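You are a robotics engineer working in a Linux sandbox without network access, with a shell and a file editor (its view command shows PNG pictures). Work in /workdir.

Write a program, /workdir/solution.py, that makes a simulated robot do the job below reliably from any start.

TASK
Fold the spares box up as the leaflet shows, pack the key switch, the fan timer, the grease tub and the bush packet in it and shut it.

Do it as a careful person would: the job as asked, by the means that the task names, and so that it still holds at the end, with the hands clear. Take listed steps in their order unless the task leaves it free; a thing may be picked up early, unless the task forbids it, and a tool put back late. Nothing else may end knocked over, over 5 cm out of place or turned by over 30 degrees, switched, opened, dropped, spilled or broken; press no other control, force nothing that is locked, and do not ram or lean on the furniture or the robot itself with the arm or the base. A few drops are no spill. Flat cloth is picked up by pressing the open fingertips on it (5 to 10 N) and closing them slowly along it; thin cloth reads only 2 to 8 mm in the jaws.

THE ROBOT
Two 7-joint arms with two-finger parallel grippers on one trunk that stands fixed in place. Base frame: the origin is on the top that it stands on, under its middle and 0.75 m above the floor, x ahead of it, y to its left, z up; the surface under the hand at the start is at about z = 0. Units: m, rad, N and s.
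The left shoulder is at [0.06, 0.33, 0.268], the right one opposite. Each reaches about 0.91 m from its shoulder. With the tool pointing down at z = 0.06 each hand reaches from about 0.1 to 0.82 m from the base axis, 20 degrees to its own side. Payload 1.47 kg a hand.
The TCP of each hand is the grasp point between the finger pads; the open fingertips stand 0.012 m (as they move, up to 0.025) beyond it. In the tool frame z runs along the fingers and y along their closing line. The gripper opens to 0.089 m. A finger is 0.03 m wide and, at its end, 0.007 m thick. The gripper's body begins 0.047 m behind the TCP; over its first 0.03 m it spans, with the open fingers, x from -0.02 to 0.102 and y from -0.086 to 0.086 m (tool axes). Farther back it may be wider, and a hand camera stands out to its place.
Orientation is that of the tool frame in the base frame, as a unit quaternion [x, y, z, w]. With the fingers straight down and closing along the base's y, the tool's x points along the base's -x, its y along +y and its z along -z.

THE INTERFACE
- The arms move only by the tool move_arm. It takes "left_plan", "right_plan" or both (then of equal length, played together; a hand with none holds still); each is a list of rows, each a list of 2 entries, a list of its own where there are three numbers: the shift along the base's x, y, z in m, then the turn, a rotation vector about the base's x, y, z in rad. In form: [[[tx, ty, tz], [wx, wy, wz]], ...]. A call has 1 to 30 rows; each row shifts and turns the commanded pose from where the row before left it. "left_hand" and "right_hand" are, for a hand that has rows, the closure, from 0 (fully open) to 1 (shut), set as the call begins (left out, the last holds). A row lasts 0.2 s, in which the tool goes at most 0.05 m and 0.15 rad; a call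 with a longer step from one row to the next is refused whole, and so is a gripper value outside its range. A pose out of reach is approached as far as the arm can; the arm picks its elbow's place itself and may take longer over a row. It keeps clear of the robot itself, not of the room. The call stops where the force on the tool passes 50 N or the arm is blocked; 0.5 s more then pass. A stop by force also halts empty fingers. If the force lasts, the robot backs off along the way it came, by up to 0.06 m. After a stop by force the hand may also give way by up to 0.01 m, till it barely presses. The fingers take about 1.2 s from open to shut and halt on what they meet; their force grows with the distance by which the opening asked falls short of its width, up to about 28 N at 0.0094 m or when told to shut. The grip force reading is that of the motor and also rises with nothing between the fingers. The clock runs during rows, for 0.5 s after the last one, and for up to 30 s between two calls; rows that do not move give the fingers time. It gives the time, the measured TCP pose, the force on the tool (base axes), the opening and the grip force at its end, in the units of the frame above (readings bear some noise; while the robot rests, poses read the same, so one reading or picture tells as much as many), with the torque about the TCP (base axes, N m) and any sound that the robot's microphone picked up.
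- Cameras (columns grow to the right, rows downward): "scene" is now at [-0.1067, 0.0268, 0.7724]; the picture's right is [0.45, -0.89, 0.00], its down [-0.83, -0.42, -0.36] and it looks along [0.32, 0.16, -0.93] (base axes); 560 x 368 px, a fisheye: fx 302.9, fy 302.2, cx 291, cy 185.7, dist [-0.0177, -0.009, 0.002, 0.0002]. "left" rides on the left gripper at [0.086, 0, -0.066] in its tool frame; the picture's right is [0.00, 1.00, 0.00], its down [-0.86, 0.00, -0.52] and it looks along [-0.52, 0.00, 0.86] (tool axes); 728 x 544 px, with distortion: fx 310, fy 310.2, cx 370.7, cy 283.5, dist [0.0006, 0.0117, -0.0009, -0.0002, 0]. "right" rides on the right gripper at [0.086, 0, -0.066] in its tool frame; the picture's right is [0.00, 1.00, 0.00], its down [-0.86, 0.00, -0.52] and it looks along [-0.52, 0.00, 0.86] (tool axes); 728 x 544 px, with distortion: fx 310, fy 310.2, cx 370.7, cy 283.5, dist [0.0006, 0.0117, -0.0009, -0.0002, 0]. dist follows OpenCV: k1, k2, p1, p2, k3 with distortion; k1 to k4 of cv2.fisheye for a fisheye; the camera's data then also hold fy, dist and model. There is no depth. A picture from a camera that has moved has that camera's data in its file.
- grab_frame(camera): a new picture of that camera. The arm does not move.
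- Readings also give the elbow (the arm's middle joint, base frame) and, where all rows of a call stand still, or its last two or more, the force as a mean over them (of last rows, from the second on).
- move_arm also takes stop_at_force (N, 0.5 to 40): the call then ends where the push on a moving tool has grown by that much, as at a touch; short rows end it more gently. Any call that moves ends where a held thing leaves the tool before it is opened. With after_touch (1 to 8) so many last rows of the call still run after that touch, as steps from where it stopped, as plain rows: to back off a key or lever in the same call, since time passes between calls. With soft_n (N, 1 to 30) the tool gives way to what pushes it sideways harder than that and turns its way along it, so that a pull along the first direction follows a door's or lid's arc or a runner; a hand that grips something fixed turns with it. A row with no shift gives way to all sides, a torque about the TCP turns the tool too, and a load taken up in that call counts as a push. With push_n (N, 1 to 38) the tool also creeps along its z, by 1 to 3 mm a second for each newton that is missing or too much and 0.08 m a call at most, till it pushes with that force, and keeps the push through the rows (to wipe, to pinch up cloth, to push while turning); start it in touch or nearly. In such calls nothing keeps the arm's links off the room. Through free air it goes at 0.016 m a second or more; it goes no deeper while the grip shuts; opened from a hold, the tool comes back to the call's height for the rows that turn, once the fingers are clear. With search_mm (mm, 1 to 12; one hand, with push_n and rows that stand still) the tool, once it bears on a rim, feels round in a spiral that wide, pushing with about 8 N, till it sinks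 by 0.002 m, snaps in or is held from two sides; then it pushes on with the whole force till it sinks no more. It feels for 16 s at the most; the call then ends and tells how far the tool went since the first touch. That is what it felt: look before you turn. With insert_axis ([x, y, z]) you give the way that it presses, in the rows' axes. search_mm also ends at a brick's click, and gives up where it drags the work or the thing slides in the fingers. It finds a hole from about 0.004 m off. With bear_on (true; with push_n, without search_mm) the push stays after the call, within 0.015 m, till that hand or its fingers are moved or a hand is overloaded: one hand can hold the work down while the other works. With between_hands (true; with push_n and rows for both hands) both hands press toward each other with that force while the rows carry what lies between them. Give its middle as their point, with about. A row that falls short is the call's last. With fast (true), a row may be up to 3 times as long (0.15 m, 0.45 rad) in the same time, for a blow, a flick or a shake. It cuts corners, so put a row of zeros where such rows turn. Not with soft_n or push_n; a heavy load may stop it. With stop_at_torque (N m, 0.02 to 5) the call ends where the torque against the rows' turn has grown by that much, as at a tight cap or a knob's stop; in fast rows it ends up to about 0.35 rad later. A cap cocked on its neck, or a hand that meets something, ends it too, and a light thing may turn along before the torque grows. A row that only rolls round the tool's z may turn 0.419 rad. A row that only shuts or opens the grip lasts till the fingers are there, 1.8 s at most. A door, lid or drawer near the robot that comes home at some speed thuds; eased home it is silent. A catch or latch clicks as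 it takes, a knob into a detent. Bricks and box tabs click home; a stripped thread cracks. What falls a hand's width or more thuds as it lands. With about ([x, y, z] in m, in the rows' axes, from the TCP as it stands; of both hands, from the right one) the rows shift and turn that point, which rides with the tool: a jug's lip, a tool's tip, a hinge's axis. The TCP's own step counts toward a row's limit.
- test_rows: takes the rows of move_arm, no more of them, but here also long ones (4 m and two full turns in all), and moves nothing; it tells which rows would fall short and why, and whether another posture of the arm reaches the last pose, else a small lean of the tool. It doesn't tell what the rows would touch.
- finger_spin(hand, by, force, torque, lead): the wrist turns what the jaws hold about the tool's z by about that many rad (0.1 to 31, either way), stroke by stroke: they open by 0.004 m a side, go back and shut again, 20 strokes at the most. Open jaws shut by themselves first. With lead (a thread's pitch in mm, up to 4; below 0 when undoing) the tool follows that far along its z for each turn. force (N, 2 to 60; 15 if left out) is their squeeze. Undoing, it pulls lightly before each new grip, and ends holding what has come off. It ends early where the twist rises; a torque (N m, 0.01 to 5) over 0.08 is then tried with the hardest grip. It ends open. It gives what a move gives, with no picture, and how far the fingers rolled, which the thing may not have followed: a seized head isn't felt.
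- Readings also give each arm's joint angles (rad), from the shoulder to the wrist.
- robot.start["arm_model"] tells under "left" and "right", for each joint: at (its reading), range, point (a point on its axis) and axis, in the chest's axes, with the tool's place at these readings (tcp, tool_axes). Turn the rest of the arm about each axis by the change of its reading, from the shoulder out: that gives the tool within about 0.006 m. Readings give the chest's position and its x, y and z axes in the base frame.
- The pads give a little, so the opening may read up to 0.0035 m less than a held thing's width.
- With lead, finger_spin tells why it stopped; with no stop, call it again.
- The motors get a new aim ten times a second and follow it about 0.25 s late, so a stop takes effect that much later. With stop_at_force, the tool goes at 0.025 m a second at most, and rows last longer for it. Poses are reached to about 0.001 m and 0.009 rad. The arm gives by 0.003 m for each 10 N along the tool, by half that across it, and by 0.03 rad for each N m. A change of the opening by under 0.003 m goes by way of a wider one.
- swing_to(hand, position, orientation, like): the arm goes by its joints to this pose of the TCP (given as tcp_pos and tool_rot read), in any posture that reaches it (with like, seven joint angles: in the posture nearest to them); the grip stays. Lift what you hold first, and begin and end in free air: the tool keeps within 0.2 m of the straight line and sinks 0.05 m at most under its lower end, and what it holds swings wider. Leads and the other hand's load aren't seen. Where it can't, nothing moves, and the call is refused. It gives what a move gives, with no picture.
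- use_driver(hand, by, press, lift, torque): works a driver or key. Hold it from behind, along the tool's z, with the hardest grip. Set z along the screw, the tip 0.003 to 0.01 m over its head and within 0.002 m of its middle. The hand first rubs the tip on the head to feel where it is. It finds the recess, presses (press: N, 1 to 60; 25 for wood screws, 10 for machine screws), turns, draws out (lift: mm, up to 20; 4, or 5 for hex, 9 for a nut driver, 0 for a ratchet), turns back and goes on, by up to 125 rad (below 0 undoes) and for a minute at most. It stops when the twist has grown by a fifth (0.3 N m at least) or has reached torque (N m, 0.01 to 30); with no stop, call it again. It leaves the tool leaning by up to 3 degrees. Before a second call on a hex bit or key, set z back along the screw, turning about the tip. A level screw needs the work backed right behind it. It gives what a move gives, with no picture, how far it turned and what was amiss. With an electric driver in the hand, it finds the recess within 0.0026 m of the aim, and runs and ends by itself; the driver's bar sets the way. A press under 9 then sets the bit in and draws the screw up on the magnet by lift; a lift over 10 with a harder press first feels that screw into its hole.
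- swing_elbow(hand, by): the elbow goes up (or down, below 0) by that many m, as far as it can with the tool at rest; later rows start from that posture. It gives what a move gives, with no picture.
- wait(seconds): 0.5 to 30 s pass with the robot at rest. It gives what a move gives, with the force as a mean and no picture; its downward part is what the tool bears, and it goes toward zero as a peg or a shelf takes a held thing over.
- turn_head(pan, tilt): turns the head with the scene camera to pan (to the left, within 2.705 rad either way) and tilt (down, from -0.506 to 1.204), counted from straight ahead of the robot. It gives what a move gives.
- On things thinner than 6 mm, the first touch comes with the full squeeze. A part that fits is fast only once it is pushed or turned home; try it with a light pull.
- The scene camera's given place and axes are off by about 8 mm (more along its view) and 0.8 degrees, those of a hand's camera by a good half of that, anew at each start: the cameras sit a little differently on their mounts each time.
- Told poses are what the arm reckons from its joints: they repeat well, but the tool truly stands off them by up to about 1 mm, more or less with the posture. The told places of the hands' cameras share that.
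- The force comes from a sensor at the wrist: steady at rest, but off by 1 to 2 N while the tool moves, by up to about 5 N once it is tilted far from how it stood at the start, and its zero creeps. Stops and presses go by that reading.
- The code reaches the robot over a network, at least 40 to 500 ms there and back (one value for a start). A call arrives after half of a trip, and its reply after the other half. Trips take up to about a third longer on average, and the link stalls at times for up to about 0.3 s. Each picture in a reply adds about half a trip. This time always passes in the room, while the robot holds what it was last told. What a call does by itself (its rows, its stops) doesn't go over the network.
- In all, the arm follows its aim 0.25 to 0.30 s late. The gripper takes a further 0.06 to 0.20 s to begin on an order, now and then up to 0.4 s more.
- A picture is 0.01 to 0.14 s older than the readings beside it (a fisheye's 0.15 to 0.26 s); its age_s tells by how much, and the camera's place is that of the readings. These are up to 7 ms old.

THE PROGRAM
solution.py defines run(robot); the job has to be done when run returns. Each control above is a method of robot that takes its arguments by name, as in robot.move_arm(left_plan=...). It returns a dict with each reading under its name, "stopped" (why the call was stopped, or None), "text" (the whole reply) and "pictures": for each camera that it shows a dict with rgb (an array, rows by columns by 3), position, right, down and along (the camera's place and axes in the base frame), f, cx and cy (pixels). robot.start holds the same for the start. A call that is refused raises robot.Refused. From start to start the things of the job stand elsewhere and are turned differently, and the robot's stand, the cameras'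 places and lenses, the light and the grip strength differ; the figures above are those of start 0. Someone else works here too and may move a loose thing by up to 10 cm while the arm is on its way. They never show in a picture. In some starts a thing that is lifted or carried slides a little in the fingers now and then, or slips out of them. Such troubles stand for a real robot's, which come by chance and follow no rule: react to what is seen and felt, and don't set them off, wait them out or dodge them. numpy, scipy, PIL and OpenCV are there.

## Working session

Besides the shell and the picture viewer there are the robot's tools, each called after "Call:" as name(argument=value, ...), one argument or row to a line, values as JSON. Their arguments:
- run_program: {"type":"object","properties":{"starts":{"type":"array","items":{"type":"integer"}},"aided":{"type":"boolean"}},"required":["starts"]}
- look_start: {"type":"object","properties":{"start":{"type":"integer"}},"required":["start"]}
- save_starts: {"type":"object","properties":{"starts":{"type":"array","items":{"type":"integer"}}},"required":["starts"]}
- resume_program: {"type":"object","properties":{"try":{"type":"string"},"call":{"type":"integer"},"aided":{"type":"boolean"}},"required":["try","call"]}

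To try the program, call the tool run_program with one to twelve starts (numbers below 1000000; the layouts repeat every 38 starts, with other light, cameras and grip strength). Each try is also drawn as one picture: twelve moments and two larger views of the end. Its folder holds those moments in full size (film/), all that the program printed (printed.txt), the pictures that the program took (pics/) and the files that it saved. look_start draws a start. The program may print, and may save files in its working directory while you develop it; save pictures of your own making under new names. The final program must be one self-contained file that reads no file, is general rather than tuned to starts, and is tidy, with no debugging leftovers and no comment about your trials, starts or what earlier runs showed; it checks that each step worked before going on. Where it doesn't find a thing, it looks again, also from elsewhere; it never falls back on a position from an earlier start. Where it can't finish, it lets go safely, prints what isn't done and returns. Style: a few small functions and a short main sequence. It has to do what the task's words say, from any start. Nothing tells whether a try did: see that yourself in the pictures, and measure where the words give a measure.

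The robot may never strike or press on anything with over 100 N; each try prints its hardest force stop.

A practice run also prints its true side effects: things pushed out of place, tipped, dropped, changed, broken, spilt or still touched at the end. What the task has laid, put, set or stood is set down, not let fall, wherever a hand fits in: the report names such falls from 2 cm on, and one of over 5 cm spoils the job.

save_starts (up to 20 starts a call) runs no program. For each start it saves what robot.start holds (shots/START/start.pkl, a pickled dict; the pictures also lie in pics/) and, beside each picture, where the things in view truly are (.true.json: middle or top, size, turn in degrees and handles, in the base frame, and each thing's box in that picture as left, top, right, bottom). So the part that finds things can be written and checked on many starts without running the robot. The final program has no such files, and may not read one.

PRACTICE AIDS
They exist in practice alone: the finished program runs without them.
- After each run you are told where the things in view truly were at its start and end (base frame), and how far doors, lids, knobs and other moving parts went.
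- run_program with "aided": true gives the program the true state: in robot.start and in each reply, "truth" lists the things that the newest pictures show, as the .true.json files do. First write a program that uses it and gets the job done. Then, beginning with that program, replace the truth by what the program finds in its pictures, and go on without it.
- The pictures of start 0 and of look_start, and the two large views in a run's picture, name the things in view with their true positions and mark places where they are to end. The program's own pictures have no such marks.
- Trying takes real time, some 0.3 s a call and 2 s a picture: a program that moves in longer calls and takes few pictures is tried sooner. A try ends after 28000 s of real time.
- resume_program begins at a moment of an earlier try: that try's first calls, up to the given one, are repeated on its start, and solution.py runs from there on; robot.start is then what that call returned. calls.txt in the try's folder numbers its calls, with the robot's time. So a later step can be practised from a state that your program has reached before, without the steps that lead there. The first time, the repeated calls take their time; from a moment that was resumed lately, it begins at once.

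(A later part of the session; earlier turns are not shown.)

```bash
cd /workdir && sed -n '/^def crease/,/^def fold_side/p' /tmp/src_044/30_ops.py; sed -n '/^def roll_front/,/^def pinch_front/p' /tmp/src_044/30_ops.py; for s in 0 27 5; do echo "--- $s"; grep -A14 "== front wall" runs/045_start$s/log.txt | cut -c1-170 | head -48; done
```

```text
def crease(bench, hand, pin, name, along, azimuth, preload, angle, length=None):
    """Lifts a flap by its edge with the side of the shut fingers, folds it over to the angle and holds it there."""
    arms, (_, outward, root, outline) = bench.arms, PANELS[name]
    length = length or max(outline @ unit(outward)) - root
    out, hinge = unit(outward + bench.box[2]), turned(np.abs(unit(outward + 90)), bench.box[2])

    def dip(lean):
        return np.abs(np.radians([lean @ out, lean @ hinge])) @ [HALF_FINGER, 6]

    def at(r, z):
        xy = bench.box[:2] + along * hinge + (r + HALF_FINGER) * out
        return np.array([*xy, z + dip(lean_off(hand, xy)), azimuth + bench.box[2], *lean_off(hand, xy)])

    def corner(pose):
        return (pose[:2] - bench.box[:2]) @ out - HALF_FINGER, pose[2] - dip(pose[4:])

    def behind(a):
        c, s = unit(a)
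        return at(root + (length - 9) * c + 1.5 * s, table + 1 + (length - 9) * s - 1.5 * c)

    edge = root + length
    hold(bench, OTHER[hand], at(edge + 9, 6), *pin)
    if not arms.touch(hand, at(edge + 9, -4), step=2):
        return
    table = corner(arms.pose(hand))[1]
    if bench.folds.get(name, 0) < 55:
        arms.move(hand, at(edge + 9, table + 0.3), at(edge - 1, table + 0.3), step=3)
        arms.press(hand, [*(preload * out), 2], rounds=5)
        root += np.clip(corner(arms.pose(hand))[0] - edge, -2.5, 2.5)
        arm, low = np.subtract(corner(arms.aim[hand]), (root, 0))
        log('edge', table, np.array(corner(arms.pose(hand))) - (edge, table), arms.force(hand), length - arm, low, arms.aim[hand][4:])
        for angles in np.split(np.arange(3, 65, 3), [4, 9]):
            way = max(arm, length - 13) * unit(angles).T
            arms.move(hand, *[at(root + r, low + z) for r, z in way], step=6)
            push = np.array([arms.force(hand)[:2] @ out, arms.force(hand)[2]]) @ unit(angles[-1])
            arm += np.clip(0.3 * (push - preload), -1.5, 1.5)
            log('lifted', push, np.hypot(*np.subtract(corner(arms.pose(hand)), (root, table))) - length)
    else:
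        arms.move(hand, at(edge + 9, table + 5), at(root + length * 0.6, table + 15), step=10)
    arms.move(hand, *[behind(a) for a in np.arange(72, angle, 8)], behind(angle), step=10)
    if angle > 100:
        asked = angle
        for _ in range(4):
            r, z = corner(arms.pose(hand))
            asked += np.clip(angle - 2.5 - np.degrees(np.arctan2(z - table - 1, r - root)), -6, 6)
            arms.move(hand, *[behind(asked)] * 5)
        log('held', asked, arms.force(hand))
        arms.move(hand, *[behind(a) for a in np.linspace(angle, 90, 5)], at(root + length / 2, length), step=12)


def fold_side(bench, name, effort):
def roll_front(bench, name, effort):
    """Raises the front wall, rolls the inner wall over the ears, pinches it home and presses its tabs in."""
    arms = bench.arms

    def at(y, z, azimuth=0):
        return bench.pose((0, y), z, azimuth)

    pin = [(0, -56), 0, (0, -22), 28]
    if bench.folds.get('wall top', 0) < 25:
        crease(bench, LEFT, pin, 'front wall', 0, 90, 8 + effort, 90, length=94.5)
    else:
        hold(bench, RIGHT, at(185, 110, 90), *pin)
        arms.move(LEFT, at(185, 15, 90), at(92, 25, 90), at(90, 84, 90), step=8)
    arms.move(LEFT, *[at(y, z, 90) for y, z in ((88, 84), (72, 82), (59, 73), (45, 62), (47, 55))], step=6)
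    log('rolled', arms.force(LEFT))
    arms.touch(LEFT, at(52, 42, 90), force=7)
    log('topped', arms.force(LEFT), arms.pose(LEFT)[2])
    arms.move(LEFT, at(45, 49, 90), at(36, 49), step=6)
    for inner, z, width in ((36, 49, 14), (36, 49, 30), (35, 49, 45), (35, 49, 58), (35, 41, 58), (35, 38, 44),
                            (38, 32, 38), (43, 24, 33), (48, 18, 28)):
        arms.move(LEFT, *[at(inner + width / 2, z - shortening(width))] * 2, width=width, step=6)
        log('jaws', inner, z, arms.force(LEFT))
    arms.move(LEFT, at(61, 12), at(60, 6), step=4)
    for width in (0, 0, 0, 5, 8.5, 12, 36):
        arms.move(LEFT, *[at(68, 6)] * 3, width=width)
        log('pinch', width, arms.width(LEFT), arms.force(LEFT))
    arms.lift(LEFT)
    arms.travel({LEFT: at(66, 56, 90)}, width=0)
    arms.touch(LEFT, at(66, 25, 90), force=25)
    log('seated', arms.force(LEFT), arms.pose(LEFT)[2])
    bench.folds.update({part: 90 for part in PANELS if 'front ear' in part or part in ('wall top', 'inner wall')})
    bench.folds.update({'far side': 89, 'near side': 89})


def make_room(bench, points, wish, handle=(0, 68), azimuth=0):
    """Draws the box by one of its walls to a place with room for these points of its frame."""
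    arms, goal = bench.arms, best_place(bench.room, points, wish)
    for _ in range(3):
        if near(bench.box, goal, 12, 6):
            return
        log('carry', goal, clearance(bench.room, points, goal))
        goals = {RIGHT: kept_off(RIGHT, bench.pose((0, -220), HIGH, -90)), LEFT: bench.pose(handle, 20, azimuth)}
        if 1 < pinch(arms, goals, LEFT) < 14:
            arms.move(LEFT, place(goal, handle, 20, azimuth), step=15, turn=4)
            bench.box = goal
        let_go(arms, LEFT)
        bench.look()


def fold_wing(bench, name, effort):
    if name == 'far wing':
        make_room(bench, FAR_WING_ROOM, (305, 110))
        crease(bench, LEFT, [(-30, -228), -45, (0, -18)], name, -178, -180, 11 + effort, 155 + effort)
    else:
        make_room(bench, NEAR_WING_ROOM, (350, 110))
        crease(bench, RIGHT, [(35, -165), 70, (15, 3)], name, -178, 180, 11 + effort, 155 + effort)


def fold_tuck(bench, name, effort):
    make_room(bench, NEAR_WING_ROOM, (350, 110))
    crease(bench, RIGHT, [(20, -170), 0, (0, 25)], name, -25, -90, 13 + effort, 140 + effort)


def on_lid(wall, lid, r, off):
    """The y and z of a point r along the lid and off its middle plane, with the two folds at these angles."""
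    frame = panel_frames([0, 0, 0], {'back wall': wall, 'lid': lid})['lid']
    return on_panel(frame, (0, -117 - r), off)[1:]


def hold_front(bench, ready):
    hold(bench, LEFT, ready, (30, 79), 90, (5, 12), 18, 49)


def lift_lid(bench, name, effort):
    """Pulls the lid up by its tuck, so that it stays high enough for a finger to get under it."""
    arms, wall, lid = bench.arms, bench.folds.get('back wall', 0), bench.folds.get('lid', 0)

    def grip(a):
        y, z = on_lid(wall + a, lid, 134.5, 17)
        return bench.pose((-30, y), z, 0, (0, wall + lid + 0.85 * a - 7))

    top = 52 + 2 * effort - wall - lid
    hold_front(bench, grip(0) + [0, 0, 70, 0, 0, 0])
    arms.travel({RIGHT: grip(0)}, width=40)
    arms.move(RIGHT, *[grip(0)] * 4, width=0)
    log('tuck pinch', arms.width(RIGHT), arms.force(RIGHT))
    arms.move(RIGHT, *map(grip, np.linspace(0, top, 13)), *[grip(top)] * 15, step=12)
    log('lid up', arms.force(RIGHT), arms.force(LEFT)); snap(arms, LEFT)
    arms.move(RIGHT, *map(grip, np.linspace(top, top - 28, 7)), step=12)
    let_go(arms, RIGHT)
    arms.move(RIGHT, arms.aim[RIGHT] + [*(50 * attitude(arms.aim[RIGHT]).apply([0, 0, -1])), 0, 0, 0])
    arms.lift(RIGHT, 170)
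    bench.folds['lid'] = 2


def behind_lid(bench, wall, lid, r, lean, gap=0.0):
    """The right hand's pose with the fingertips' front corner on the lid's outer face."""
    y, z = on_lid(wall, lid, r, -CARD / 2 - gap) + HALF_FINGER * unit(lean) * [-1, 1]
    return bench.pose((-10, y), z, -90, (0, lean))


def push_upright(bench):
    """Gets the right fingers under the lid and pushes until the back wall stands."""
    arms, wall, lid = bench.arms, bench.folds['back wall'], bench.folds['lid']
    ready = behind_lid(bench, wall, lid, 131, -40, 12) + [*turned((0, -45), bench.box[2]), 0, 0, 0, 0]
    hold_front(bench, np.array([*ready[:2], HIGH, *ready[3:]]))
    arms.move(RIGHT, ready)
    arms.move(RIGHT, behind_lid(bench, wall, lid, 115, -40, 12), step=10)
    log('under', arms.force(RIGHT), arms.pose(RIGHT))
    arms.move(RIGHT, *[behind_lid(bench, a, lid, 115, -40, 12) for a in np.arange(wall, 62 - 0.75 * lid, 6)],
              behind_lid(bench, 50, 20, 90, -40), behind_lid(bench, 58, 15, 50, -38), step=10)
    log('behind', arms.force(RIGHT))
    arms.move(RIGHT, behind_lid(bench, 75, 15, 50, -30), behind_lid(bench, 90, 22, 50, -20), step=8)
    log('upright', arms.force(RIGHT)); snap(arms, LEFT)


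def raise_back(bench, name, effort):
    arms = bench.arms
    push_upright(bench)
    arms.move(RIGHT, *[arms.aim[RIGHT]] * 15, behind_lid(bench, 65, 15, 50, -35), behind_lid(bench, 40, 10, 60, -40),
              behind_lid(bench, 25, 5, 170, -30), step=12)
    arms.lift(RIGHT, HIGH)


def shut_lid(bench, name, effort):
    """Lowers the lid with one hand while the other steadies the box and then guides the tuck in."""
    arms = bench.arms

    def lower(*angles):
        arms.move(RIGHT, *[behind_lid(bench, 90, a, 50, -15) for a in angles], step=5)
        log('lower', angles[-1], arms.force(RIGHT), arms.force(LEFT)); snap(arms, LEFT)

    def guide(y, z):
        return bench.pose((30, y + HALF_FINGER), z, 90, (5, 5))

    push_upright(bench)
    lower(35, 48, 58)
    arms.move(LEFT, arms.raised(LEFT, 55), guide(80, 54), step=5)
    lower(64)
    arms.move(LEFT, guide(60.5, 53), step=4)
    lower(72, 80)
    arms.move(LEFT, guide(110, 80))
    arms.touch(RIGHT, behind_lid(bench, 90, 105, 50, -15), force=12)
    log('pressed', arms.force(RIGHT), arms.pose(RIGHT)[2])
    arms.move(RIGHT, *[arms.aim[RIGHT]] * 10, arms.raised(RIGHT, 70), step=4)
    bench.folds['back wall'] = 88


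def fold(bench, name, action, rest, least, parts=()):
    """Does one fold, measures how it rests, and does it again, harder, while it falls short."""
    for effort in range(4):
        mark(bench, name)
        action(bench, name, effort)
        bench.folds[name] = rest
        bench.look(name)
        if sum(bench.folds[part] for part in (name, *parts)) >= least:
            return
    raise Unfinished(f'the {name} could not be folded')
--- 0
[196] == front wall t=348
[196] carry [ 320. -120.   -5.] 8.0
[199] pinch 2.8 [0.5 0.  0. ]
[205]   fit q=96 [ 318.8 -120.    -4.4] err [-1.2  0.   0.6] FS=85/86 NS=83/82 FFE=96/96 NFE=86/86 FBE=96/97 NBE=90/90
[211] pressed [-3.8 -2.3 24.3] [ 316.2 -175.3    4.6   -4.4    6.5  -18.6]
[212] bear [-5.3 -3.2 29.1] [ 316.3 -175.1    4.5   -4.5    6.4  -18.7]
[219] edge 0.3 [0.5 0.2] [0.  7.6 1.4] 3.5 1.1 [0. 0.]
[220] lifted 7.7 -0.2
[221] lifted 6.6 -1.2
[222] lifted 0.4 -3.0
[224]   pried 0.5
[226] rolled [0.7 0.3 0.5]
[231]   fit q=96 [ 318.9 -119.7   -4.4] err [-1.1  0.3  0.6] FS=85/86 NS=83/82 FFE=96/96 NFE=86/86 FBE=96/97 NBE=90/90
[231] == front wall t=405
[237] pressed [-3.9 -2.8 25.3] [ 315.4 -175.4    4.7   -4.1    6.5  -18.3]
[238] bear [-3.7 -0.4 24.6] [ 315.4 -175.4    4.7   -4.1    6.6  -18.4]
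[245] edge 0.5 [-0.   0.1] [0.1 7.9 1.7] 3.8 2.1 [0. 0.]
[246] lifted 7.9 -0.2
[247] lifted 0.1 -4.0
[248] lifted 0.3 -4.8
[250]   pried 0.5
[252] rolled [0.6 0.3 0.4]
[257]   fit q=96 [ 318.7 -120.    -4.4] err [-1.3 -0.   0.6] FS=85/85 NS=83/82 FFE=96/96 NFE=86/86 FBE=96/97 NBE=90/90
[257] == front wall t=447
[263] pressed [-4.7 -1.9 25.9] [ 314.6 -175.     4.9   -4.2    7.   -18.7]
[264] bear [-4.5 -2.2 26.4] [ 314.6 -175.     4.9   -4.2    7.   -18.7]
[271] edge 0.4 [-0.4  0. ] [0.1 9.6 2.3] 4.1 1.5 [0. 0.]
[272] lifted 8.4 -0.5
[273] lifted 8.1 -1.8
[274] lifted -0.2 -4.6
[276]   pried 0.8
[278] rolled [ 0.7  0.  -0.2]
[283]   fit q=97 [ 318.9 -120.5   -4.2] err [-1.1  0.5 -0.2] FS=85/85 NS=82/82 FFE=96/96 NFE=86/86 FBE=96/97 NBE=90/90
[283] == front wall t=490
[289] pressed [-4.6 -2.3 25.6] [ 314.8 -176.     5.    -4.3    6.8  -18.5]
[290] bear [-6.  -2.9 30. ] [ 314.8 -176.     4.9   -4.4    6.8  -18.5]
[297] edge 0.4 [-0.6  0. ] [1.1 9.5 1.7] 5.0 1.8 [0. 0.]
[298] lifted 9.6 -0.2
[299] lifted 9.1 -2.1
[300] lifted 0.3 -4.9
[302]   pried 0.4
[304] rolled [0.4 0.4 0.4]
[309]   fit q=95 [ 318.4 -121.    -4.1] err [-0.6  0.  -0.1] FS=85/85 NS=83/82 FFE=96/96 NFE=86/86 FBE=96/97 NBE=90/90 WT=0/2
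[309] NOT DONE the front wall could not be locked
--- 27
[217] == front wall t=460
[217] carry [ 290. -160.    0.] 8.0
[220] pinch 2.9 [-0.1  0.5  0.5]
[226]   fit q=97 [ 288.8 -160.5    0.1] err [-0.2 -1.5  0.1] FS=85/86 NS=83/83 FFE=96/96 NFE=86/86 FBE=98/97 NBE=90/91
[232] pressed [-5.  -0.8 26.1] [ 290.3 -216.     3.9    0.     5.4  -21.1]
[233] bear [-5.1 -1.2 26.8] [ 290.4 -216.     3.9    0.     5.4  -21.1]
[240] edge 1.0 [ 0.2 -0.2] [0.3 7.5 1.8] 3.7 1.7 [0. 0.]
[241] lifted 7.1 -0.3
[242] lifted 5.8 -1.0
[243] lifted 0.5 -4.4
[245]   pried 0.8
[247] rolled [-0.5  0.4  0.4]
[252]   fit q=96 [ 286.7 -160.4    0.4] err [-0.3 -0.4  0.4] FS=85/86 NS=83/83 FFE=96/96 NFE=86/86 FBE=98/97 NBE=90/91
[252] == front wall t=525
[258] pressed [-7.4 -1.3 30.6] [ 288.  -215.5    3.8    0.4    5.4  -21.1]
[259] bear [-7.8 -1.5 31.5] [ 288.1 -215.5    3.8    0.4    5.4  -21.1]
[266] edge 0.8 [ 0.1 -0.1] [-1.2  9.7  3.2] 4.5 2.0 [0. 0.]
[267] lifted 9.0 -0.2
[268] lifted 7.6 -1.3
[269] lifted 0.3 -4.1
[271]   pried 0.9
[273] rolled [-0.1  0.5  0.7]
[278]   fit q=96 [ 287.2 -160.1    0.7] err [ 0.2 -1.1 -0.3] FS=85/86 NS=83/83 FFE=96/96 NFE=86/86 FBE=98/97 NBE=90/91
[278] == front wall t=574
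[284] pressed [-5.9 -0.8 25.9] [ 288.6 -215.7    4.     1.1    5.2  -21.7]
[285] bear [-6.  -1.4 26.6] [ 288.7 -215.7    3.9    0.9    5.   -21.8]
[292] edge 0.9 [0.3 0. ] [0.2 9.  2.3] 4.9 2.2 [0. 0.]
[293] lifted 8.8 -0.4
[294] lifted 8.3 -1.6
[295] lifted 0.3 -4.6
[297]   pried 0.6
[299] rolled [-0.2  0.6  0.6]
[304]   fit q=97 [ 287.1 -159.8    1. ] err [ 0.1 -0.8  0. ] FS=85/86 NS=83/83 FFE=96/96 NFE=86/86 FBE=98/97 NBE=90/91
[304] == front wall t=623
[310] pressed [-5.6 -0.9 26.1] [ 289.9 -215.5    3.6    0.9    4.7  -21.4]
[311] bear [-6.  -1.1 27.1] [ 290.  -215.5    3.6    1.1    4.7  -21.4]
[318] edge 1.1 [-0.2 -0.1] [ 0.9 10.   0.8] 5.5 3.1 [0. 0.]
[319] lifted 9.5 -0.5
[320] lifted 8.3 -2.1
[321] lifted 0.2 -5.8
[323]   pried 0.3
[325] rolled [-0.3 -0.1  0.3]
[330]   fit q=96 [ 286.5 -160.     1.4] err [-0.5 -1.   0.4] FS=85/86 NS=83/83 FFE=96/96 NFE=86/86 FBE=98/97 NBE=90/91 WT=0/3
[330] NOT DONE the front wall could not be locked
--- 5
[217] == front wall t=421
[223] pressed [-4.8  1.1 27.8] [ 285.6 -247.3    4.7   -8.3    2.8  -21. ]
[224] bear [-4.9  1.1 28.3] [ 285.6 -247.3    4.7   -8.3    2.8  -21. ]
[231] edge 0.4 [-0.1  0.2] [1.2 7.3 2.5] 4.0 1.4 [0. 0.]
[232] lifted 6.2 -0.2
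[233] lifted 6.8 -1.5
[234] lifted 4.3 -2.9
[236]   pried 19.6
[238] rolled [-0.3 -0.7  4.8]
[239] topped [-0.5  0.5  2.9] 50.6
[248]   > stopped in row 3 (left hand): the held thing left the tool; the commanded pose is now the measured one
[250] down [ 0.  -2.2  3.5] 27.9 7.6
[251] pinch 9.3 [-0.6  1.4  7.8]
[259]   > heard: click, click
[259] seated [-0.6  1.6  2.6] 48.6
```

```bash
cd /workdir && for d in runs/044_* runs/045_*; do echo -n "${d##*/}: "; awk '/== front wall/{f=1; printf "\n    "} /== far wing/{f=0} f && /edge|lifted|pried|rolled|click/{ $1=""; printf "%s |", $0}' $d/log.txt | sed -E 's/ +/ /g' | cut -c1-210; echo; done | grep -v '^$'
```

```text
044_start0: 
 edge 0.5 [-3.9 -0.2] [1.2 4.3 0.1] 4.4 1.8 [0. 0.] | lifted 5.2 -1.7 | lifted 4.4 -2.5 | lifted 2.1 -5.3 | rolled [ 0.4 -0.6 3.8] | > heard: click, click |
044_start13: 
 edge 0.4 [ 1.2 -0.2] [-2.1 10.1 4.2] 2.7 -1.2 [0. 0.] | lifted 9.9 -0.5 | lifted 4.9 -1.3 | lifted 4.4 -2.4 | rolled [-0.3 -0.3 3.6] |
044_start15: 
 edge 12.5 [-16.4 -3.3] [ 0. -0.5 0.4] 13.2 10.0 [0. 0.] | lifted -0.3 -14.5 | lifted -0.2 -15.2 | lifted 0.0 -16.0 | rolled [-0.2 -0.4 0.3] |
 edge 12.6 [-17.7 -3.5] [-0.3 -0.3 0.3] 15.1 9.9 [0. 0.] | lifted -0.3 -13.5 | lifted -0.3 -14.7 | lifted 0.1 -16.2 | rolled [-0.1 -0.5 0.4] |
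 edge 12.7 [-19.6 -3.6] [-0.1 -0.5 0.2] 16.5 9.8 [0. 0.] | lifted -0.1 -14.2 | lifted -0.3 -14.8 | lifted 0.1 -16.0 | rolled [-0.3 -0.4 0.3] |
 edge 12.3 [-22.5 -3. ] [-0.4 -0.3 0.3] 18.5 9.8 [0. 0.] | lifted -0.4 -15.0 | lifted -0.3 -15.8 | lifted 0.0 -16.5 | rolled [-0.1 -0.4 0.3] |
044_start22: 
 edge 0.3 [-0.6 0.4] [0.8 6.4 1.7] 4.5 2.0 [0. 0.] | lifted 6.1 -0.1 | lifted 7.6 -1.5 | lifted 5.4 -2.5 | rolled [ 1.5 -0.4 3.7] | > heard: click, click |
044_start23: 
 edge 0.4 [-0.9 -0. ] [-1. 7.4 3.2] 3.3 0.6 [0. 0.] | lifted 6.2 -0.5 | lifted 6.9 -1.4 | lifted 0.5 -3.9 | rolled [-0.1 0.1 0.7] |
 edge 0.5 [ 2.4 -0. ] [0. 9.9 3.2] 4.0 1.3 [0. 0.] | lifted 8.9 -0.7 | lifted 6.5 -1.5 | lifted 5.7 -3.0 | rolled [-0.3 -0.8 4.4] | > heard: click, click |
044_start29: 
 edge 0.4 [-0.2 -0. ] [1.6 8.9 3. ] 4.2 1.1 [0. 0.] | lifted 7.7 -0.5 | lifted 6.8 -1.6 | lifted 4.4 -2.3 | rolled [ 0.5 -1.1 3.2] | > heard: click, click |
044_start31: 
 edge 0.4 [ 3.3 -0.1] [-0.9 6.1 1. ] 3.6 1.1 [0. 0.] | lifted 8.5 0.4 | lifted 6.1 -0.9 | lifted 4.3 -1.9 | rolled [-0.2 -0.9 3.8] |
 rolled [-0.2 -0.4 1.4] |
 rolled [-0.1 -0.4 0.2] |
045_start0: 
 edge 0.3 [0.5 0.2] [0. 7.6 1.4] 3.5 1.1 [0. 0.] | lifted 7.7 -0.2 | lifted 6.6 -1.2 | lifted 0.4 -3.0 | pried 0.5 | rolled [0.7 0.3 0.5] |
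 edge 0.5 [-0. 0.1] [0.1 7.9 1.7] 3.8 2.1 [0. 0.] | lifted 7.9 -0.2 | lifted 0.1 -4.0 | lifted 0.3 -4.8 | pried 0.5 | rolled [0.6 0.3 0.4] |
 edge 0.4 [-0.4 0. ] [0.1 9.6 2.3] 4.1 1.5 [0. 0.] | lifted 8.4 -0.5 | lifted 8.1 -1.8 | lifted -0.2 -4.6 | pried 0.8 | rolled [ 0.7 0. -0.2] |
 edge 0.4 [-0.6 0. ] [1.1 9.5 1.7] 5.0 1.8 [0. 0.] | lifted 9.6 -0.2 | lifted 9.1 -2.1 | lifted 0.3 -4.9 | pried 0.4 | rolled [0.4 0.4 0.4] |
045_start1: 
 edge 0.4 [2.3 0. ] [0.1 6.7 1.5] 2.6 -0.6 [0. 0.] | lifted 7.0 -0.2 | lifted 6.0 -1.1 | lifted 0.7 -4.1 | pried 22.8 | rolled [-1.1 -1.4 4.7] | > heard: click, click |
045_start10: 
 edge 0.7 [-1.1 0. ] [1. 5.7 2.2] 3.2 1.1 [0. 0.] | lifted 5.4 -0.4 | lifted 5.8 -1.4 | lifted 1.6 -3.5 | pried 21.9 | rolled [ 0. -0.2 4.1] | > heard: click, click |
045_start13: 
 edge 0.4 [2.1 0.1] [0.5 6.6 2.7] 2.9 -1.5 [0. 0.] | lifted 8.4 -0.4 | lifted 6.3 -1.4 | lifted -0.3 -5.2 | pried 0.8 | rolled [-0.5 0.5 -0.3] |
 edge 0.3 [1.7 0.2] [-0.4 9.7 3.2] 2.7 -1.0 [0. 0.] | lifted 10.8 -0.2 | lifted 5.5 -1.2 | lifted -0.2 -4.3 | pried 0.8 | rolled [-0.5 0.4 -0.4] |
 edge 0.5 [2.7 0. ] [-1. 12.1 3.3] 3.6 -1.1 [0. 0.] | lifted 12.5 -0.5 | lifted 7.5 -1.5 | lifted 1.9 -5.3 | pried 19.8 | rolled [-1.3 -0.8 4.3] | > heard: click, click |
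045_start15: 
 edge 0.2 [-0.6 -0.2] [-0.2 6.8 1.7] 4.8 1.5 [0. 0.] | lifted 7.0 -0.2 | lifted 5.6 -1.6 | lifted 0.2 -4.9 | pried 0.4 | rolled [-0.1 -0.3 0.3] |
 edge 0.1 [-0.6 -0.3] [-0.3 8.6 2.5] 5.0 1.4 [0. 0.] | lifted 7.8 -0.5 | lifted 7.2 -1.5 | lifted -0.0 -4.9 | pried 1.9 | rolled [-0.2 -0.6 0.3] |
 edge -0.1 [-1.4 0.1] [-0.7 8.7 2.7] 5.5 1.4 [0. 0.] | lifted 7.2 -1.4 | lifted 4.9 -3.7 | lifted 1.6 -6.5 | pried 21.2 | rolled [-0.5 -0.8 4.7] |
 edge -0.0 [-19.2 -0.1] [-0.1 -0.5 0.3] 16.8 -0.1 [0. 0.] | lifted -0.2 -12.7 | lifted -0.3 -12.7 | lifted 0.1 -13.9 | pried 47.5 | rolled [ 0.1 -0.9 2.7] | > heard: click, click |
045_start23: 
 edge 0.6 [1.7 0.2] [-0.7 7.3 2.1] 3.4 1.1 [0. 0.] | lifted 7.1 -0.4 | lifted 6.7 -1.4 | lifted 0.4 -4.0 | pried 0.7 | rolled [-0.1 0.5 0.5] |
 edge 0.4 [ 1.3 -0.1] [-1.5 8.6 2.1] 3.7 1.4 [0. 0.] | lifted 7.8 -0.2 | lifted 6.1 -1.6 | lifted 2.6 -3.7 | pried 19.4 | rolled [-0.6 -0.8 4.6] | > heard: click, click |
045_start27: 
 edge 1.0 [ 0.2 -0.2] [0.3 7.5 1.8] 3.7 1.7 [0. 0.] | lifted 7.1 -0.3 | lifted 5.8 -1.0 | lifted 0.5 -4.4 | pried 0.8 | rolled [-0.5 0.4 0.4] |
 edge 0.8 [ 0.1 -0.1] [-1.2 9.7 3.2] 4.5 2.0 [0. 0.] | lifted 9.0 -0.2 | lifted 7.6 -1.3 | lifted 0.3 -4.1 | pried 0.9 | rolled [-0.1 0.5 0.7] |
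 edge 0.9 [0.3 0. ] [0.2 9. 2.3] 4.9 2.2 [0. 0.] | lifted 8.8 -0.4 | lifted 8.3 -1.6 | lifted 0.3 -4.6 | pried 0.6 | rolled [-0.2 0.6 0.6] |
 edge 1.1 [-0.2 -0.1] [ 0.9 10. 0.8] 5.5 3.1 [0. 0.] | lifted 9.5 -0.5 | lifted 8.3 -2.1 | lifted 0.2 -5.8 | pried 0.3 | rolled [-0.3 -0.1 0.3] |
045_start29: 
 edge 0.3 [-0.3 -0. ] [1.7 8. 2.8] 4.1 1.0 [0. 0.] | lifted 6.7 -0.4 | lifted 6.2 -2.0 | lifted 5.0 -2.5 | pried 20.5 | rolled [-0.2 -0.6 3.7] | > heard: click, click |
045_start31: 
 edge -0.0 [0.2 0.5] [0.1 6. 0.3] 3.4 0.9 [0. 0.] | lifted 6.4 -0.1 | lifted 0.1 -3.3 | lifted 0.1 -4.6 | pried 0.3 | rolled [ 0. 0. -0.2] |
 edge 0.4 [ 0.7 -0.3] [0.2 8.6 1. ] 3.8 0.9 [0. 0.] | lifted 8.0 -0.3 | lifted 6.1 -1.5 | lifted 0.1 -4.3 | pried 0.7 | rolled [ 0.3 0. -0.3] |
 edge 0.2 [0.1 0. ] [-1.2 8.1 2.4] 4.6 1.5 [0. 0.] | lifted 9.6 -0.1 | lifted 7.9 -1.6 | lifted 2.6 -4.4 | pried 18.7 | rolled [-0.6 0.2 4.6] | > heard: click, click |
045_start34: 
 edge 0.2 [-0.9 0. ] [-1.2 8.3 3.4] 3.7 0.8 [0. 0.] | lifted 7.0 -0.0 | lifted 6.0 -1.0 | lifted 0.2 -4.1 | pried 4.4 | rolled [ 0.1 -0.2 -0.1] |
 edge 0.2 [-0.5 0.2] [-2.3 10.6 4.8] 4.6 0.8 [0. 0.] | lifted 6.1 -1.8 | lifted 3.3 -4.0 | lifted 0.7 -6.5 | pried 22.8 | rolled [0.1 0.2 3.8] | > heard: click, click |
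045_start5: 
 edge 0.4 [-0.1 0.2] [1.2 7.3 2.5] 4.0 1.4 [0. 0.] | lifted 6.2 -0.2 | lifted 6.8 -1.5 | lifted 4.3 -2.9 | pried 19.6 | rolled [-0.3 -0.7 4.8] | > heard: click, click |
045_start7: 
 edge 0.3 [-0.5 -0. ] [0.9 6.8 0.3] 2.5 1.2 [0. 0.] | lifted 6.9 0.2 | lifted 0.4 -3.3 | lifted 0.5 -3.8 | pried 0.3 | rolled [-0.7 0.2 0.5] |
 edge 0.1 [-0.4 -0.1] [0.6 9. 3.1] 3.6 0.7 [0. 0.] | lifted 7.0 -0.1 | lifted 6.2 -1.6 | lifted 0.8 -4.3 | pried 0.6 | rolled [-1. -0.1 0.6] |
 edge 0.2 [-0.7 -0. ] [-1.2 11.3 4.8] 4.9 0.3 [0. 0.] | lifted 9.4 -0.5 | lifted 8.2 -2.0 | lifted 0.3 -5.7 | pried 0.3 | rolled [-0.8 -0.4 0.3] |
 edge 0.1 [-0.8 0. ] [ 0.8 10.5 0.8] 4.3 1.3 [0. 0.] | lifted 8.3 -1.0 | lifted 6.1 -2.8 | lifted 3.2 -4.7 | pried 16.9 | rolled [-1.3 -1.2 4.3] | > heard: click, click |
```

```bash
cd /workdir && cat dev/raw.py; cat dev/e11.py | tail -25; ls runs/036*/; tail -30 runs/036*/log.txt | cut -c1-220
```

```text
import sys,json,numpy as np
np.set_printoptions(precision=1,suppress=True,linewidth=200)
run,a,b=sys.argv[1],int(sys.argv[2]),int(sys.argv[3])
for l in open(f'/workdir/runs/{run}/raw.txt'):
    r=json.loads(l)
    if a<=r['call']<=b and 'left_tcp_pos' in r:
        print(r['call'],r['name'],r['opts'],r['clock'],(r.get('stopped') or '')[:30])
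        for h in sys.argv[4:] or ('left','right'): print('   ',h,np.array(r[h+'_tcp_pos'])*1000,np.array(r[h+'_contact_force']),round(r[h+'_width']*1000,1),np.round(r[h+'_joint angles'],2).tolist())
    arms.move(RIGHT, *[grip(55)] * 3, width=30)
    p = arms.aim[RIGHT].copy(); p[1:3] += A([45, 45])
    arms.move(RIGHT, p); arms.lift(RIGHT, 210); arms.lift(LEFT, 80); tell('out', cam='scene')
    arms.travel({RIGHT: place(box, (-20, -250), 210, -90)}, width=0); arms.straighten(RIGHT); tell('look'); box = true_box()
    arms.travel({LEFT: place(box, (30, 79), 56, 90, (5, 12))}); arms.bear(LEFT, 12)
    def push(b, l, lean, r=50):
        xy, z = on_lid(box, -10, b, b + l, r, -1.5)
        c, s = unit(lean)
        return place(box, (xy[0], xy[1] - HALF_FINGER * c), z + HALF_FINGER * s, -90, (0, lean))
    arms.travel({RIGHT: place(box, (-10, -250), 75, -90, (0, -45))}, z=210); tell('behind')
    for b, l, lean in ((35, 0, -48), (50, 0, -45), (70, 0, -35), (90, 0, -22), (90, 20, -20), (90, 35, -18), (90, 50, -16), (90, 60, -15)):
        arms.move(RIGHT, push(b, l, lean), step=8); tell(b, l, cam=LEFT)
    p = place(box, (30, 92), 54, 90, (5, 5))
    arms.move(LEFT, arms.raised(LEFT, 56), p, step=5)
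    arms.move(RIGHT, push(90, 68, -15), step=4); tell(68, cam=LEFT)
    arms.move(LEFT, place(box, (30, 76), 53, 90, (5, 5)), step=4); tell('tuck', cam=LEFT)
    for l in (74, 80):
        arms.move(RIGHT, push(90, l, -15), step=3); tell(l, cam=LEFT)
    arms.move(LEFT, place(box, (30, 130), 75, 90, (0, 25)))
    for l in (86, 90, 94, 98):
        arms.move(RIGHT, push(90, l, -15), step=3); tell(l, cam=LEFT)
    arms.reply.update(arms.robot.wait(seconds=8)); snap(arms, LEFT)
    arms.move(RIGHT, arms.raised(RIGHT, 80), step=3); tell('off', cam=LEFT)
    arms.lift(RIGHT, 200); tell('off')
    arms.reply.update(arms.robot.wait(seconds=8)); tell('end', cam=LEFT)
calls.txt
film
film.png
log.txt
pics
printed.txt
raw.txt
solution.py
[336]    snap left t=509 J3 -0.3 -0.0 BEf=90 BEn=90 BW=90 FW=91 LID=10 Sf=89 TUCK=82 WT=88 Wf=86 Wn=88 box=[0.364, -0.056, 0.002],177.0,0
[337] 90 35 [ 1.7 -2.4  1.2] [ 351.7 -122.4   84.9  -92.5   -0.9  -18.2] [-1.   3.  12.3]
[338]    snap left t=510 J3 -0.3 0.0 BEf=90 BEn=90 BW=91 FW=91 LID=25 Sf=89 TUCK=82 WT=88 Wf=86 Wn=88 box=[0.364, -0.056, 0.002],177.0,0
[339] 90 50 [ 0.7 -1.6  2.6] [ 352.3 -112.    77.2  -92.1   -0.7  -16. ] [-1.   2.8 12.2]
[340]    snap left t=512 J3 -0.3 0.1 BEf=90 BEn=90 BW=91 FW=91 LID=42 Sf=89 TUCK=82 WT=88 Wf=86 Wn=88 box=[0.364, -0.056, 0.002],177.0,0
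[341] 90 60 [ 0.9 -1.4  2.7] [ 352.5 -107.1   70.3  -92.1   -0.8  -14.8] [-1.   2.8 12.2]
[342]    snap left t=513 J3 -0.3 0.1 BEf=90 BEn=90 BW=91 FW=91 LID=53 Sf=89 TUCK=82 WT=88 Wf=87 Wn=88 box=[0.364, -0.056, 0.002],177.0,0
[344] 68 [ 0.6 -0.3  3. ] [ 352.6 -103.6   64.3  -92.    -0.7  -14.9] [-0.3  0.1 -0.4]
[345]    snap left t=516 J3 -0.3 0.1 BEf=90 BEn=90 BW=90 FW=89 LID=62 Sn=89 TUCK=82 WT=88 Wf=87 Wn=88 box=[0.364, -0.056, 0.002],177.0,0
[346] tuck [-0.4 -2.2  5.8] [ 352.7 -103.9   65.4  -92.    -0.7  -14.9] [-0.3  3.5  1.9]
[347]    snap left t=518 J3 -0.3 0.1 BEf=90 BEn=90 BW=91 FW=90 IW=91 LID=60 TUCK=99 WT=88 Wf=87 Wn=88 box=[0.364, -0.056, 0.002],177.0,0
[348] 74 [-0.1 -1.7  5.4] [ 352.9 -102.6   60.5  -92.    -0.8  -15. ] [-0.1  3.   1.7]
[349]    snap left t=519 J3 -0.3 0.1 BEf=90 BW=90 FW=90 IW=91 LID=67 Sf=89 TUCK=106 WT=88 Wf=87 Wn=88 box=[0.364, -0.056, 0.002],177.0,0
[350] 80 [-0.4 -1.2  6.1] [ 353.1 -100.6   55.6  -92.    -0.8  -15. ] [0.  2.7 1.8]
[351]    snap left t=520 J3 -0.3 0.1 BEf=90 BW=90 FW=90 IW=91 LID=74 Sf=89 TUCK=109 WT=88 Wf=87 Wn=88 box=[0.364, -0.056, 0.002],177.0,0
[353] 86 [-1.2 -1.4  9.2] [353.1 -99.7  51.8 -92.   -0.8 -14.7] [-0.2  0.2 -0.3]
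[354]    snap left t=523 J3 -0.3 0.1 BEf=90 BW=91 FW=89 LID=90 Sf=89 Sn=89 TUCK=90 WT=88 Wf=88 Wn=88 box=[0.364, -0.056, 0.002],177.0,0
[355] 90 [-4.1 -2.2 17.1] [353.3 -99.6  51.3 -92.   -0.8 -14.7] [-0.3  0.2 -0.3]
[356]    snap left t=524 J3 -0.3 0.1 BEf=90 BW=91 FW=89 LID=92 Sf=89 Sn=89 TUCK=89 WT=88 Wf=88 Wn=88 box=[0.364, -0.056, 0.001],177.0,0
[357] 94 [-7.2 -3.2 25. ] [353.8 -99.4  51.  -91.9  -0.7 -14.4] [-0.2  0.1 -0.4]
[358]    snap left t=525 J3 -0.3 0.1 BEf=90 BW=91 FW=89 LID=92 Sf=89 Sn=89 TUCK=88 WT=88 Wf=88 Wn=88 box=[0.365, -0.056, 0.001],177.0,0
[359] 98 [-8.6 -3.3 31.3] [354.7 -99.1  51.1 -92.   -1.  -14.5] [-0.3  0.2 -0.4]
[360]    snap left t=527 J3 -0.3 0.1 BEf=90 BW=91 FW=89 LID=92 Sf=89 Sn=89 TUCK=88 WT=88 Wf=88 Wn=88 box=[0.365, -0.055, 0.001],177.0,0
[362]    snap left t=535 J3 -0.3 0.1 BEf=90 BW=91 FW=89 LID=92 Sf=90 Sn=90 TUCK=88 WT=88 Wf=88 Wn=88 box=[0.368, -0.054, 0.001],177.0,0
[363] off [0.6 0.3 0.1] [352.5 -99.5  80.3 -92.   -0.7 -14.8] [-0.4  0.2 -0.1]
[364]    snap left t=539 J3 -0.3 0.1 BEf=89 BW=87 FW=89 LID=92 Sf=90 Sn=90 TUCK=87 WT=88 Wf=88 Wn=88 box=[0.364, -0.055, 0.002],177.0,0
[365] off [ 0.7  0.  -0.1] [ 352.  -100.   199.5  -92.1   -0.8  -14.8] [-0.3  0.3 -0.2]
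[366]    snap right t=541 J3 -0.3 0.1 FW=89 IW=91 LID=92 Sf=90 Sn=90 TUCK=87 WT=88 Wf=88 Wn=88 box=[0.364, -0.055, 0.002],177.0,0
[367] end [0.5 0.1 0. ] [352.3 -99.8 199.9 -92.1  -0.8 -14.8] [-0.3  0.3 -0.4]
[368]    snap left t=550 J3 -0.3 0.1 FW=89 IW=91 LID=92 Sf=90 Sn=90 TUCK=87 WT=88 Wf=88 Wn=88 box=[0.364, -0.055, 0.002],177.0,0
```

```bash
cd /workdir && for d in runs/045_*; do echo -n "${d##*/}: "; awk '/== lid/{f=1; printf "\n    "} f && /snap|pressed \[.*\] [0-9]|fit|lower 80|>/{ $1=""; printf "%s |", $0}' $d/log.txt | sed -E 's/ +/ /g; s/snap \[[^]]*\]//g; s/fit q=([0-9]+) [^B]*FBE=[0-9\/]+ NBE=[0-9\/]+ FW=[0-9\/]+ WT=[0-9\/]+ IW=[0-9\/]+/q\1/g; s/ WT=[0-9]+//g; s/\| q[0-9]+[^|]*\| q/| q/; s/lower 80 (\[[^]]*\]) \[[^]]*\]/\1/' | cut -c1-250; echo; done | grep -v '^$' | head -50
```

```text
045_start0: 
045_start1: 
  BW=91 FW=91 L=20 NW=89 T=78 |  BW=91 FW=91 L=56 NW=89 T=78 |  BW=91 L=62 NW=89 T=78 | [-1.1 -2.4 8.3] |  BW=91 L=75 NW=89 T=99 | pressed [-1.2 -0.9 4. ] 51.5 | q70 BW=52/52 L=51/52 FW=91/91 NW=86/89 T=83/82 |
  BW=67 L=60 NW=89 T=82 | > right hand out of reach, approached as far as the arm can: row 7 (row 7: joint 1, 7 at its end (1 is at the shoulder); short by 0.007 m and 0.0 rad) |  BW=80 L=60 NW=88 T=82 | > right hand out of reach, approached as far a
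  BW=68 L=60 NW=88 T=82 |  BW=84 L=67 NW=87 T=82 |  BW=85 L=72 NW=87 T=82 | [-2.6 -2.9 10.7] |  BW=89 FW=89 L=75 NW=87 T=94 | pressed [-0.3 -1.9 2.2] 59.1 | q74 BW=52/52 L=51/52 FW=90/89 NW=84/87 T=83/82 |
  BW=67 L=60 NW=87 T=82 | > right hand out of reach, approached as far as the arm can: row 7 (row 7: joint 1, 7 at its end (1 is at the shoulder); short by 0.005 m and 0.0 rad) |  BW=80 L=61 NW=88 T=82 | > right hand out of reach, approached as far a
045_start10: 
  BW=91 L=20 NW=89 T=80 |  BW=91 FW=90 L=56 NW=89 T=80 |  BW=91 L=62 NW=89 T=80 | [-1.9 -2.6 8.7] |  BW=91 L=77 NW=89 T=97 | pressed [-0.5 -1.2 3.7] 51.9 | q77 BW=55/52 L=48/50 FW=91/90 NW=84/89 T=86/81 |
  BW=68 L=58 NW=89 T=81 |  BW=84 L=66 NW=88 T=81 |  BW=85 L=70 NW=88 T=81 | [-4.7 -3.3 13. ] |  BW=88 L=77 NW=88 T=93 | pressed [-0.7 -1.7 2.9] 59.0 | q82 BW=51/52 L=51/50 FW=88/88 NW=82/88 T=82/81 |
  BW=69 L=58 NW=88 T=81 |  BW=84 L=68 NW=87 T=81 |  BW=84 L=72 NW=87 T=81 | [-3.1 -3.4 13.3] |  BW=88 L=76 NW=87 T=91 | pressed [-0.1 -0.5 1.3] 59.6 | q80 BW=56/52 L=47/50 FW=88/88 NW=83/87 T=86/80 |
  BW=69 L=58 NW=87 T=80 |  BW=84 L=67 NW=87 T=80 |  BW=84 L=71 NW=87 T=80 | [-0.2 0.1 4.3] |  BW=87 L=87 NW=88 T=90 | pressed [-0.5 -0.2 3.1] 51.0 | q91 BW=83/87 L=96/95 FW=90/88 NW=87/88 T=81/84 |
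045_start13: 
  BW=91 L=20 NW=90 T=77 |  BW=91 FW=91 L=55 NW=90 T=77 |  BW=91 L=62 NW=90 T=77 | [-2.2 -4.4 8.8] |  BW=91 L=75 NW=90 T=100 | pressed [-0.3 -0.9 3.5] 52.4 | q56 BW=66/52 L=40/50 FW=91/91 NW=86/90 T=87/82 | q63 BW=53/52 L=49/50 FW=92/91 NW=87/90 T=84/
  BW=68 FW=91 L=58 NW=90 T=82 |  BW=84 FW=89 L=66 NW=89 T=82 |  BW=84 FW=89 L=71 NW=89 T=82 | [-0.7 -0.2 4.4] |  BW=86 FW=89 L=86 NW=89 T=91 | pressed [-0.6 -1. 3.1] 51.4 | q94 BW=88/87 L=91/92 FW=90/89 NW=89/89 T=82/87 |
045_start15: 
  BW=91 L=21 NW=89 T=77 |  BW=91 FW=90 L=57 NW=89 T=77 |  BW=91 L=63 NW=89 T=77 | [-3.1 -1.8 9.1] |  BW=91 L=79 NW=89 T=97 | pressed [-1.3 -0.6 3.4] 51.7 | q76 BW=50/52 L=52/51 FW=85/90 NW=88/89 T=85/83 |
  BW=69 L=60 NW=89 T=83 |  BW=84 L=68 NW=88 T=83 |  BW=84 L=73 NW=88 T=83 | [-4.2 -2.2 14.4] |  BW=88 L=76 NW=88 T=87 | pressed [-0.3 0.1 1.6] 60.1 | q82 BW=51/52 L=51/51 FW=84/89 NW=91/88 T=83/80 |
  BW=69 L=59 NW=88 T=80 |  BW=84 L=68 NW=87 T=80 |  BW=85 L=73 NW=87 T=80 | [-5.7 -3.6 16.8] |  BW=87 L=77 NW=87 T=86 | pressed [0.3 0.6 1.4] 59.9 | q82 BW=51/52 L=51/51 FW=84/88 NW=86/87 T=84/81 |
  BW=70 L=59 NW=87 T=81 |  BW=84 L=69 NW=87 T=81 |  BW=85 L=74 NW=87 T=81 | [-7.5 -3.6 17.2] |  BW=88 L=76 NW=87 T=87 | pressed [0. 0.3 1.4] 60.4 | q75 BW=57/52 L=47/51 FW=88/88 NW=90/87 T=87/81 |
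045_start23: 
  BW=91 L=18 NW=89 T=79 |  BW=91 FW=91 L=56 NW=89 T=79 |  BW=91 L=62 NW=89 T=79 | [-2.6 -3.6 9.3] |  BW=91 L=75 NW=89 T=100 | pressed [ 0. -0.8 3.7] 52.0 | q69 BW=51/52 L=50/50 FW=88/91 NW=86/89 T=83/81 |
  BW=69 L=59 NW=89 T=81 |  BW=84 L=68 NW=89 T=81 |  BW=84 L=72 NW=89 T=81 | [-5. -3.3 14.7] |  BW=90 L=74 NW=89 T=93 | pressed [0. 0. 0.8] 59.5 | q55 BW=56/52 L=48/50 FW=88/90 NW=89/89 T=82/81 | q69 BW=51/52 L=50/50 FW=88/90 NW=87/89 T=83/81 | q65 BW
  BW=70 FW=90 L=58 NW=89 T=81 |  BW=84 FW=90 L=68 NW=88 T=81 |  BW=84 FW=90 L=72 NW=88 T=81 | [-5. -2.7 13.9] |  BW=89 FW=90 L=74 NW=88 T=89 | pressed [ 0.3 -0.7 0.7] 60.0 | q40 BW=50/52 L=65/50 FW=91/90 NW=89/88 T=81/80 |
  BW=70 FW=90 L=58 NW=88 T=80 |  BW=84 FW=90 L=68 NW=87 T=80 |  BW=84 FW=90 L=72 NW=87 T=80 | [-2.5 -3. 13.7] |  BW=89 FW=90 L=74 NW=87 T=92 | pressed [-0.9 0.6 0.4] 59.9 | q70 BW=56/52 L=46/50 FW=88/90 NW=85/87 T=86/81 |
045_start27: 
045_start29: 
  BW=91 FW=91 L=21 NW=91 T=79 |  BW=91 FW=91 L=57 NW=91 T=79 |  BW=91 L=63 NW=91 T=79 | [-1.7 -1.9 9. ] |  BW=91 L=76 NW=91 T=100 | pressed [0.7 0.4 2.5] 51.9 | q67 BW=58/52 L=45/51 FW=90/91 NW=92/91 T=92/84 |
  BW=69 FW=91 L=58 NW=91 T=84 |  BW=84 L=66 NW=91 T=84 |  BW=84 L=72 NW=91 T=84 | [-1.2 0.7 4.5] |  BW=87 L=89 NW=91 T=90 | pressed [-0.8 -0.2 4.5] 50.7 | q93 BW=87/87 L=88/92 FW=90/90 NW=90/90 T=89/87 |
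045_start31: 
  BW=91 L=19 NW=89 T=78 |  BW=91 FW=91 L=56 NW=89 T=78 |  BW=91 L=62 NW=89 T=78 | [-2.7 -3.2 10.7] |  BW=91 L=76 NW=89 T=100 | pressed [-0.3 -0.4 4.1] 52.2 | q73 BW=50/52 L=50/50 FW=90/91 NW=85/89 T=84/82 |
  BW=70 L=59 NW=89 T=82 |  BW=84 L=69 NW=89 T=82 |  BW=85 L=74 NW=89 T=82 | [-4.5 -2.7 14.4] |  BW=90 L=74 NW=89 T=90 | pressed [ 0.2 -0.2 1.9] 59.9 | q68 BW=51/52 L=50/50 FW=89/91 NW=84/89 T=82/80 |
  BW=68 L=58 NW=89 T=80 |  BW=84 L=67 NW=87 T=80 |  BW=84 L=71 NW=87 T=80 | [-1.3 -0.1 5.9] |  BW=87 L=85 NW=87 T=91 | pressed [-0.1 0.5 3.3] 51.3 | q91 BW=88/87 L=88/95 FW=91/89 NW=87/88 T=82/85 |
045_start34: 
  BW=91 FW=91 L=22 NW=90 T=78 |  BW=91 FW=91 L=57 NW=90 T=78 |  BW=91 L=63 NW=90 T=78 | [-1.9 -5.6 11.9] |  BW=91 L=73 NW=90 T=97 | pressed [ 0.5 -1.5 2.6] 57.8 | q51 BW=45/51 L=37/41 FW=92/91 NW=90/90 T=81/83 |
  BW=77 FW=91 L=50 NW=90 T=83 |  BW=85 L=68 NW=90 T=83 |  BW=87 L=70 NW=90 T=83 | [-4.1 -5.9 16.2] |  BW=91 L=73 NW=90 T=90 | pressed [ 0.4 -0.2 1.4] 59.5 | q7 BW=79/51 L=47/42 FW=90/91 NW=89/90 T=82/80 | q57 BW=50/51 L=42/42 FW=88/91 NW=89/90 T=83/8
045_start5: 
  BW=91 FW=90 L=20 NW=90 T=79 |  BW=91 FW=90 L=56 NW=90 T=79 |  BW=91 L=62 NW=90 T=79 | [-1. -4.4 9.8] |  BW=91 L=75 NW=89 T=102 | pressed [-0.3 -1.3 3.5] 51.8 | q65 BW=55/52 L=47/50 FW=87/90 NW=90/89 T=90/84 |
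  BW=68 FW=90 L=57 NW=89 T=84 |  BW=84 L=66 NW=89 T=84 |  BW=84 L=72 NW=89 T=84 | [ 1.4 -0.6 3.8] |  BW=87 L=88 NW=89 T=90 | pressed [-0.2 1.1 2.9] 51.0 | q71 BW=54/52 L=56/56 FW=82/88 NW=85/88 T=84/84 |
  BW=64 L=61 NW=88 T=84 |  BW=84 L=63 NW=87 T=84 |  BW=84 L=70 NW=87 T=84 | [-0.4 -2.6 7.2] |  BW=86 L=82 NW=88 T=97 | pressed [-0.1 0.9 3.2] 51.1 | q93 BW=88/87 L=89/95 FW=90/88 NW=90/88 T=89/84 |
045_start7: 
  BW=91 FW=91 L=21 NW=90 T=78 |  BW=91 FW=91 L=57 NW=90 T=78 |  BW=91 L=63 NW=90 T=78 | [-0.6 -1.6 5.4] |  BW=91 L=80 NW=90 T=97 | pressed [0.1 0. 2.9] 52.2 | q81 BW=51/52 L=51/51 FW=88/91 NW=86/90 T=84/82 |
  BW=70 FW=91 L=59 NW=90 T=82 |  BW=85 L=68 NW=89 T=82 |  BW=85 L=72 NW=89 T=82 | [-4.6 -3.1 13.6] |  BW=90 L=74 NW=89 T=90 | pressed [ 0.5 -0.2 0.5] 60.1 | q79 BW=50/52 L=51/51 FW=87/89 NW=86/89 T=83/81 |
  BW=69 FW=89 L=59 NW=89 T=81 |  BW=84 L=68 NW=87 T=81 |  BW=85 L=73 NW=87 T=81 | [-4.8 -2.9 14.1] |  BW=90 L=73 NW=87 T=91 | pressed [ 0.5 -0.3 0.8] 59.9 | q78 BW=51/52 L=51/51 FW=86/89 NW=84/87 T=84/81 |
  BW=69 FW=89 L=59 NW=87 T=81 |  BW=84 L=69 NW=87 T=81 |  BW=85 L=73 NW=87 T=81 | [-5.2 -2.6 15.5] |  BW=90 L=74 NW=87 T=90 | pressed [0.5 0.6 1. ] 60.2 | q84 BW=51/52 L=51/51 FW=86/88 NW=84/87 T=84/82 |
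```

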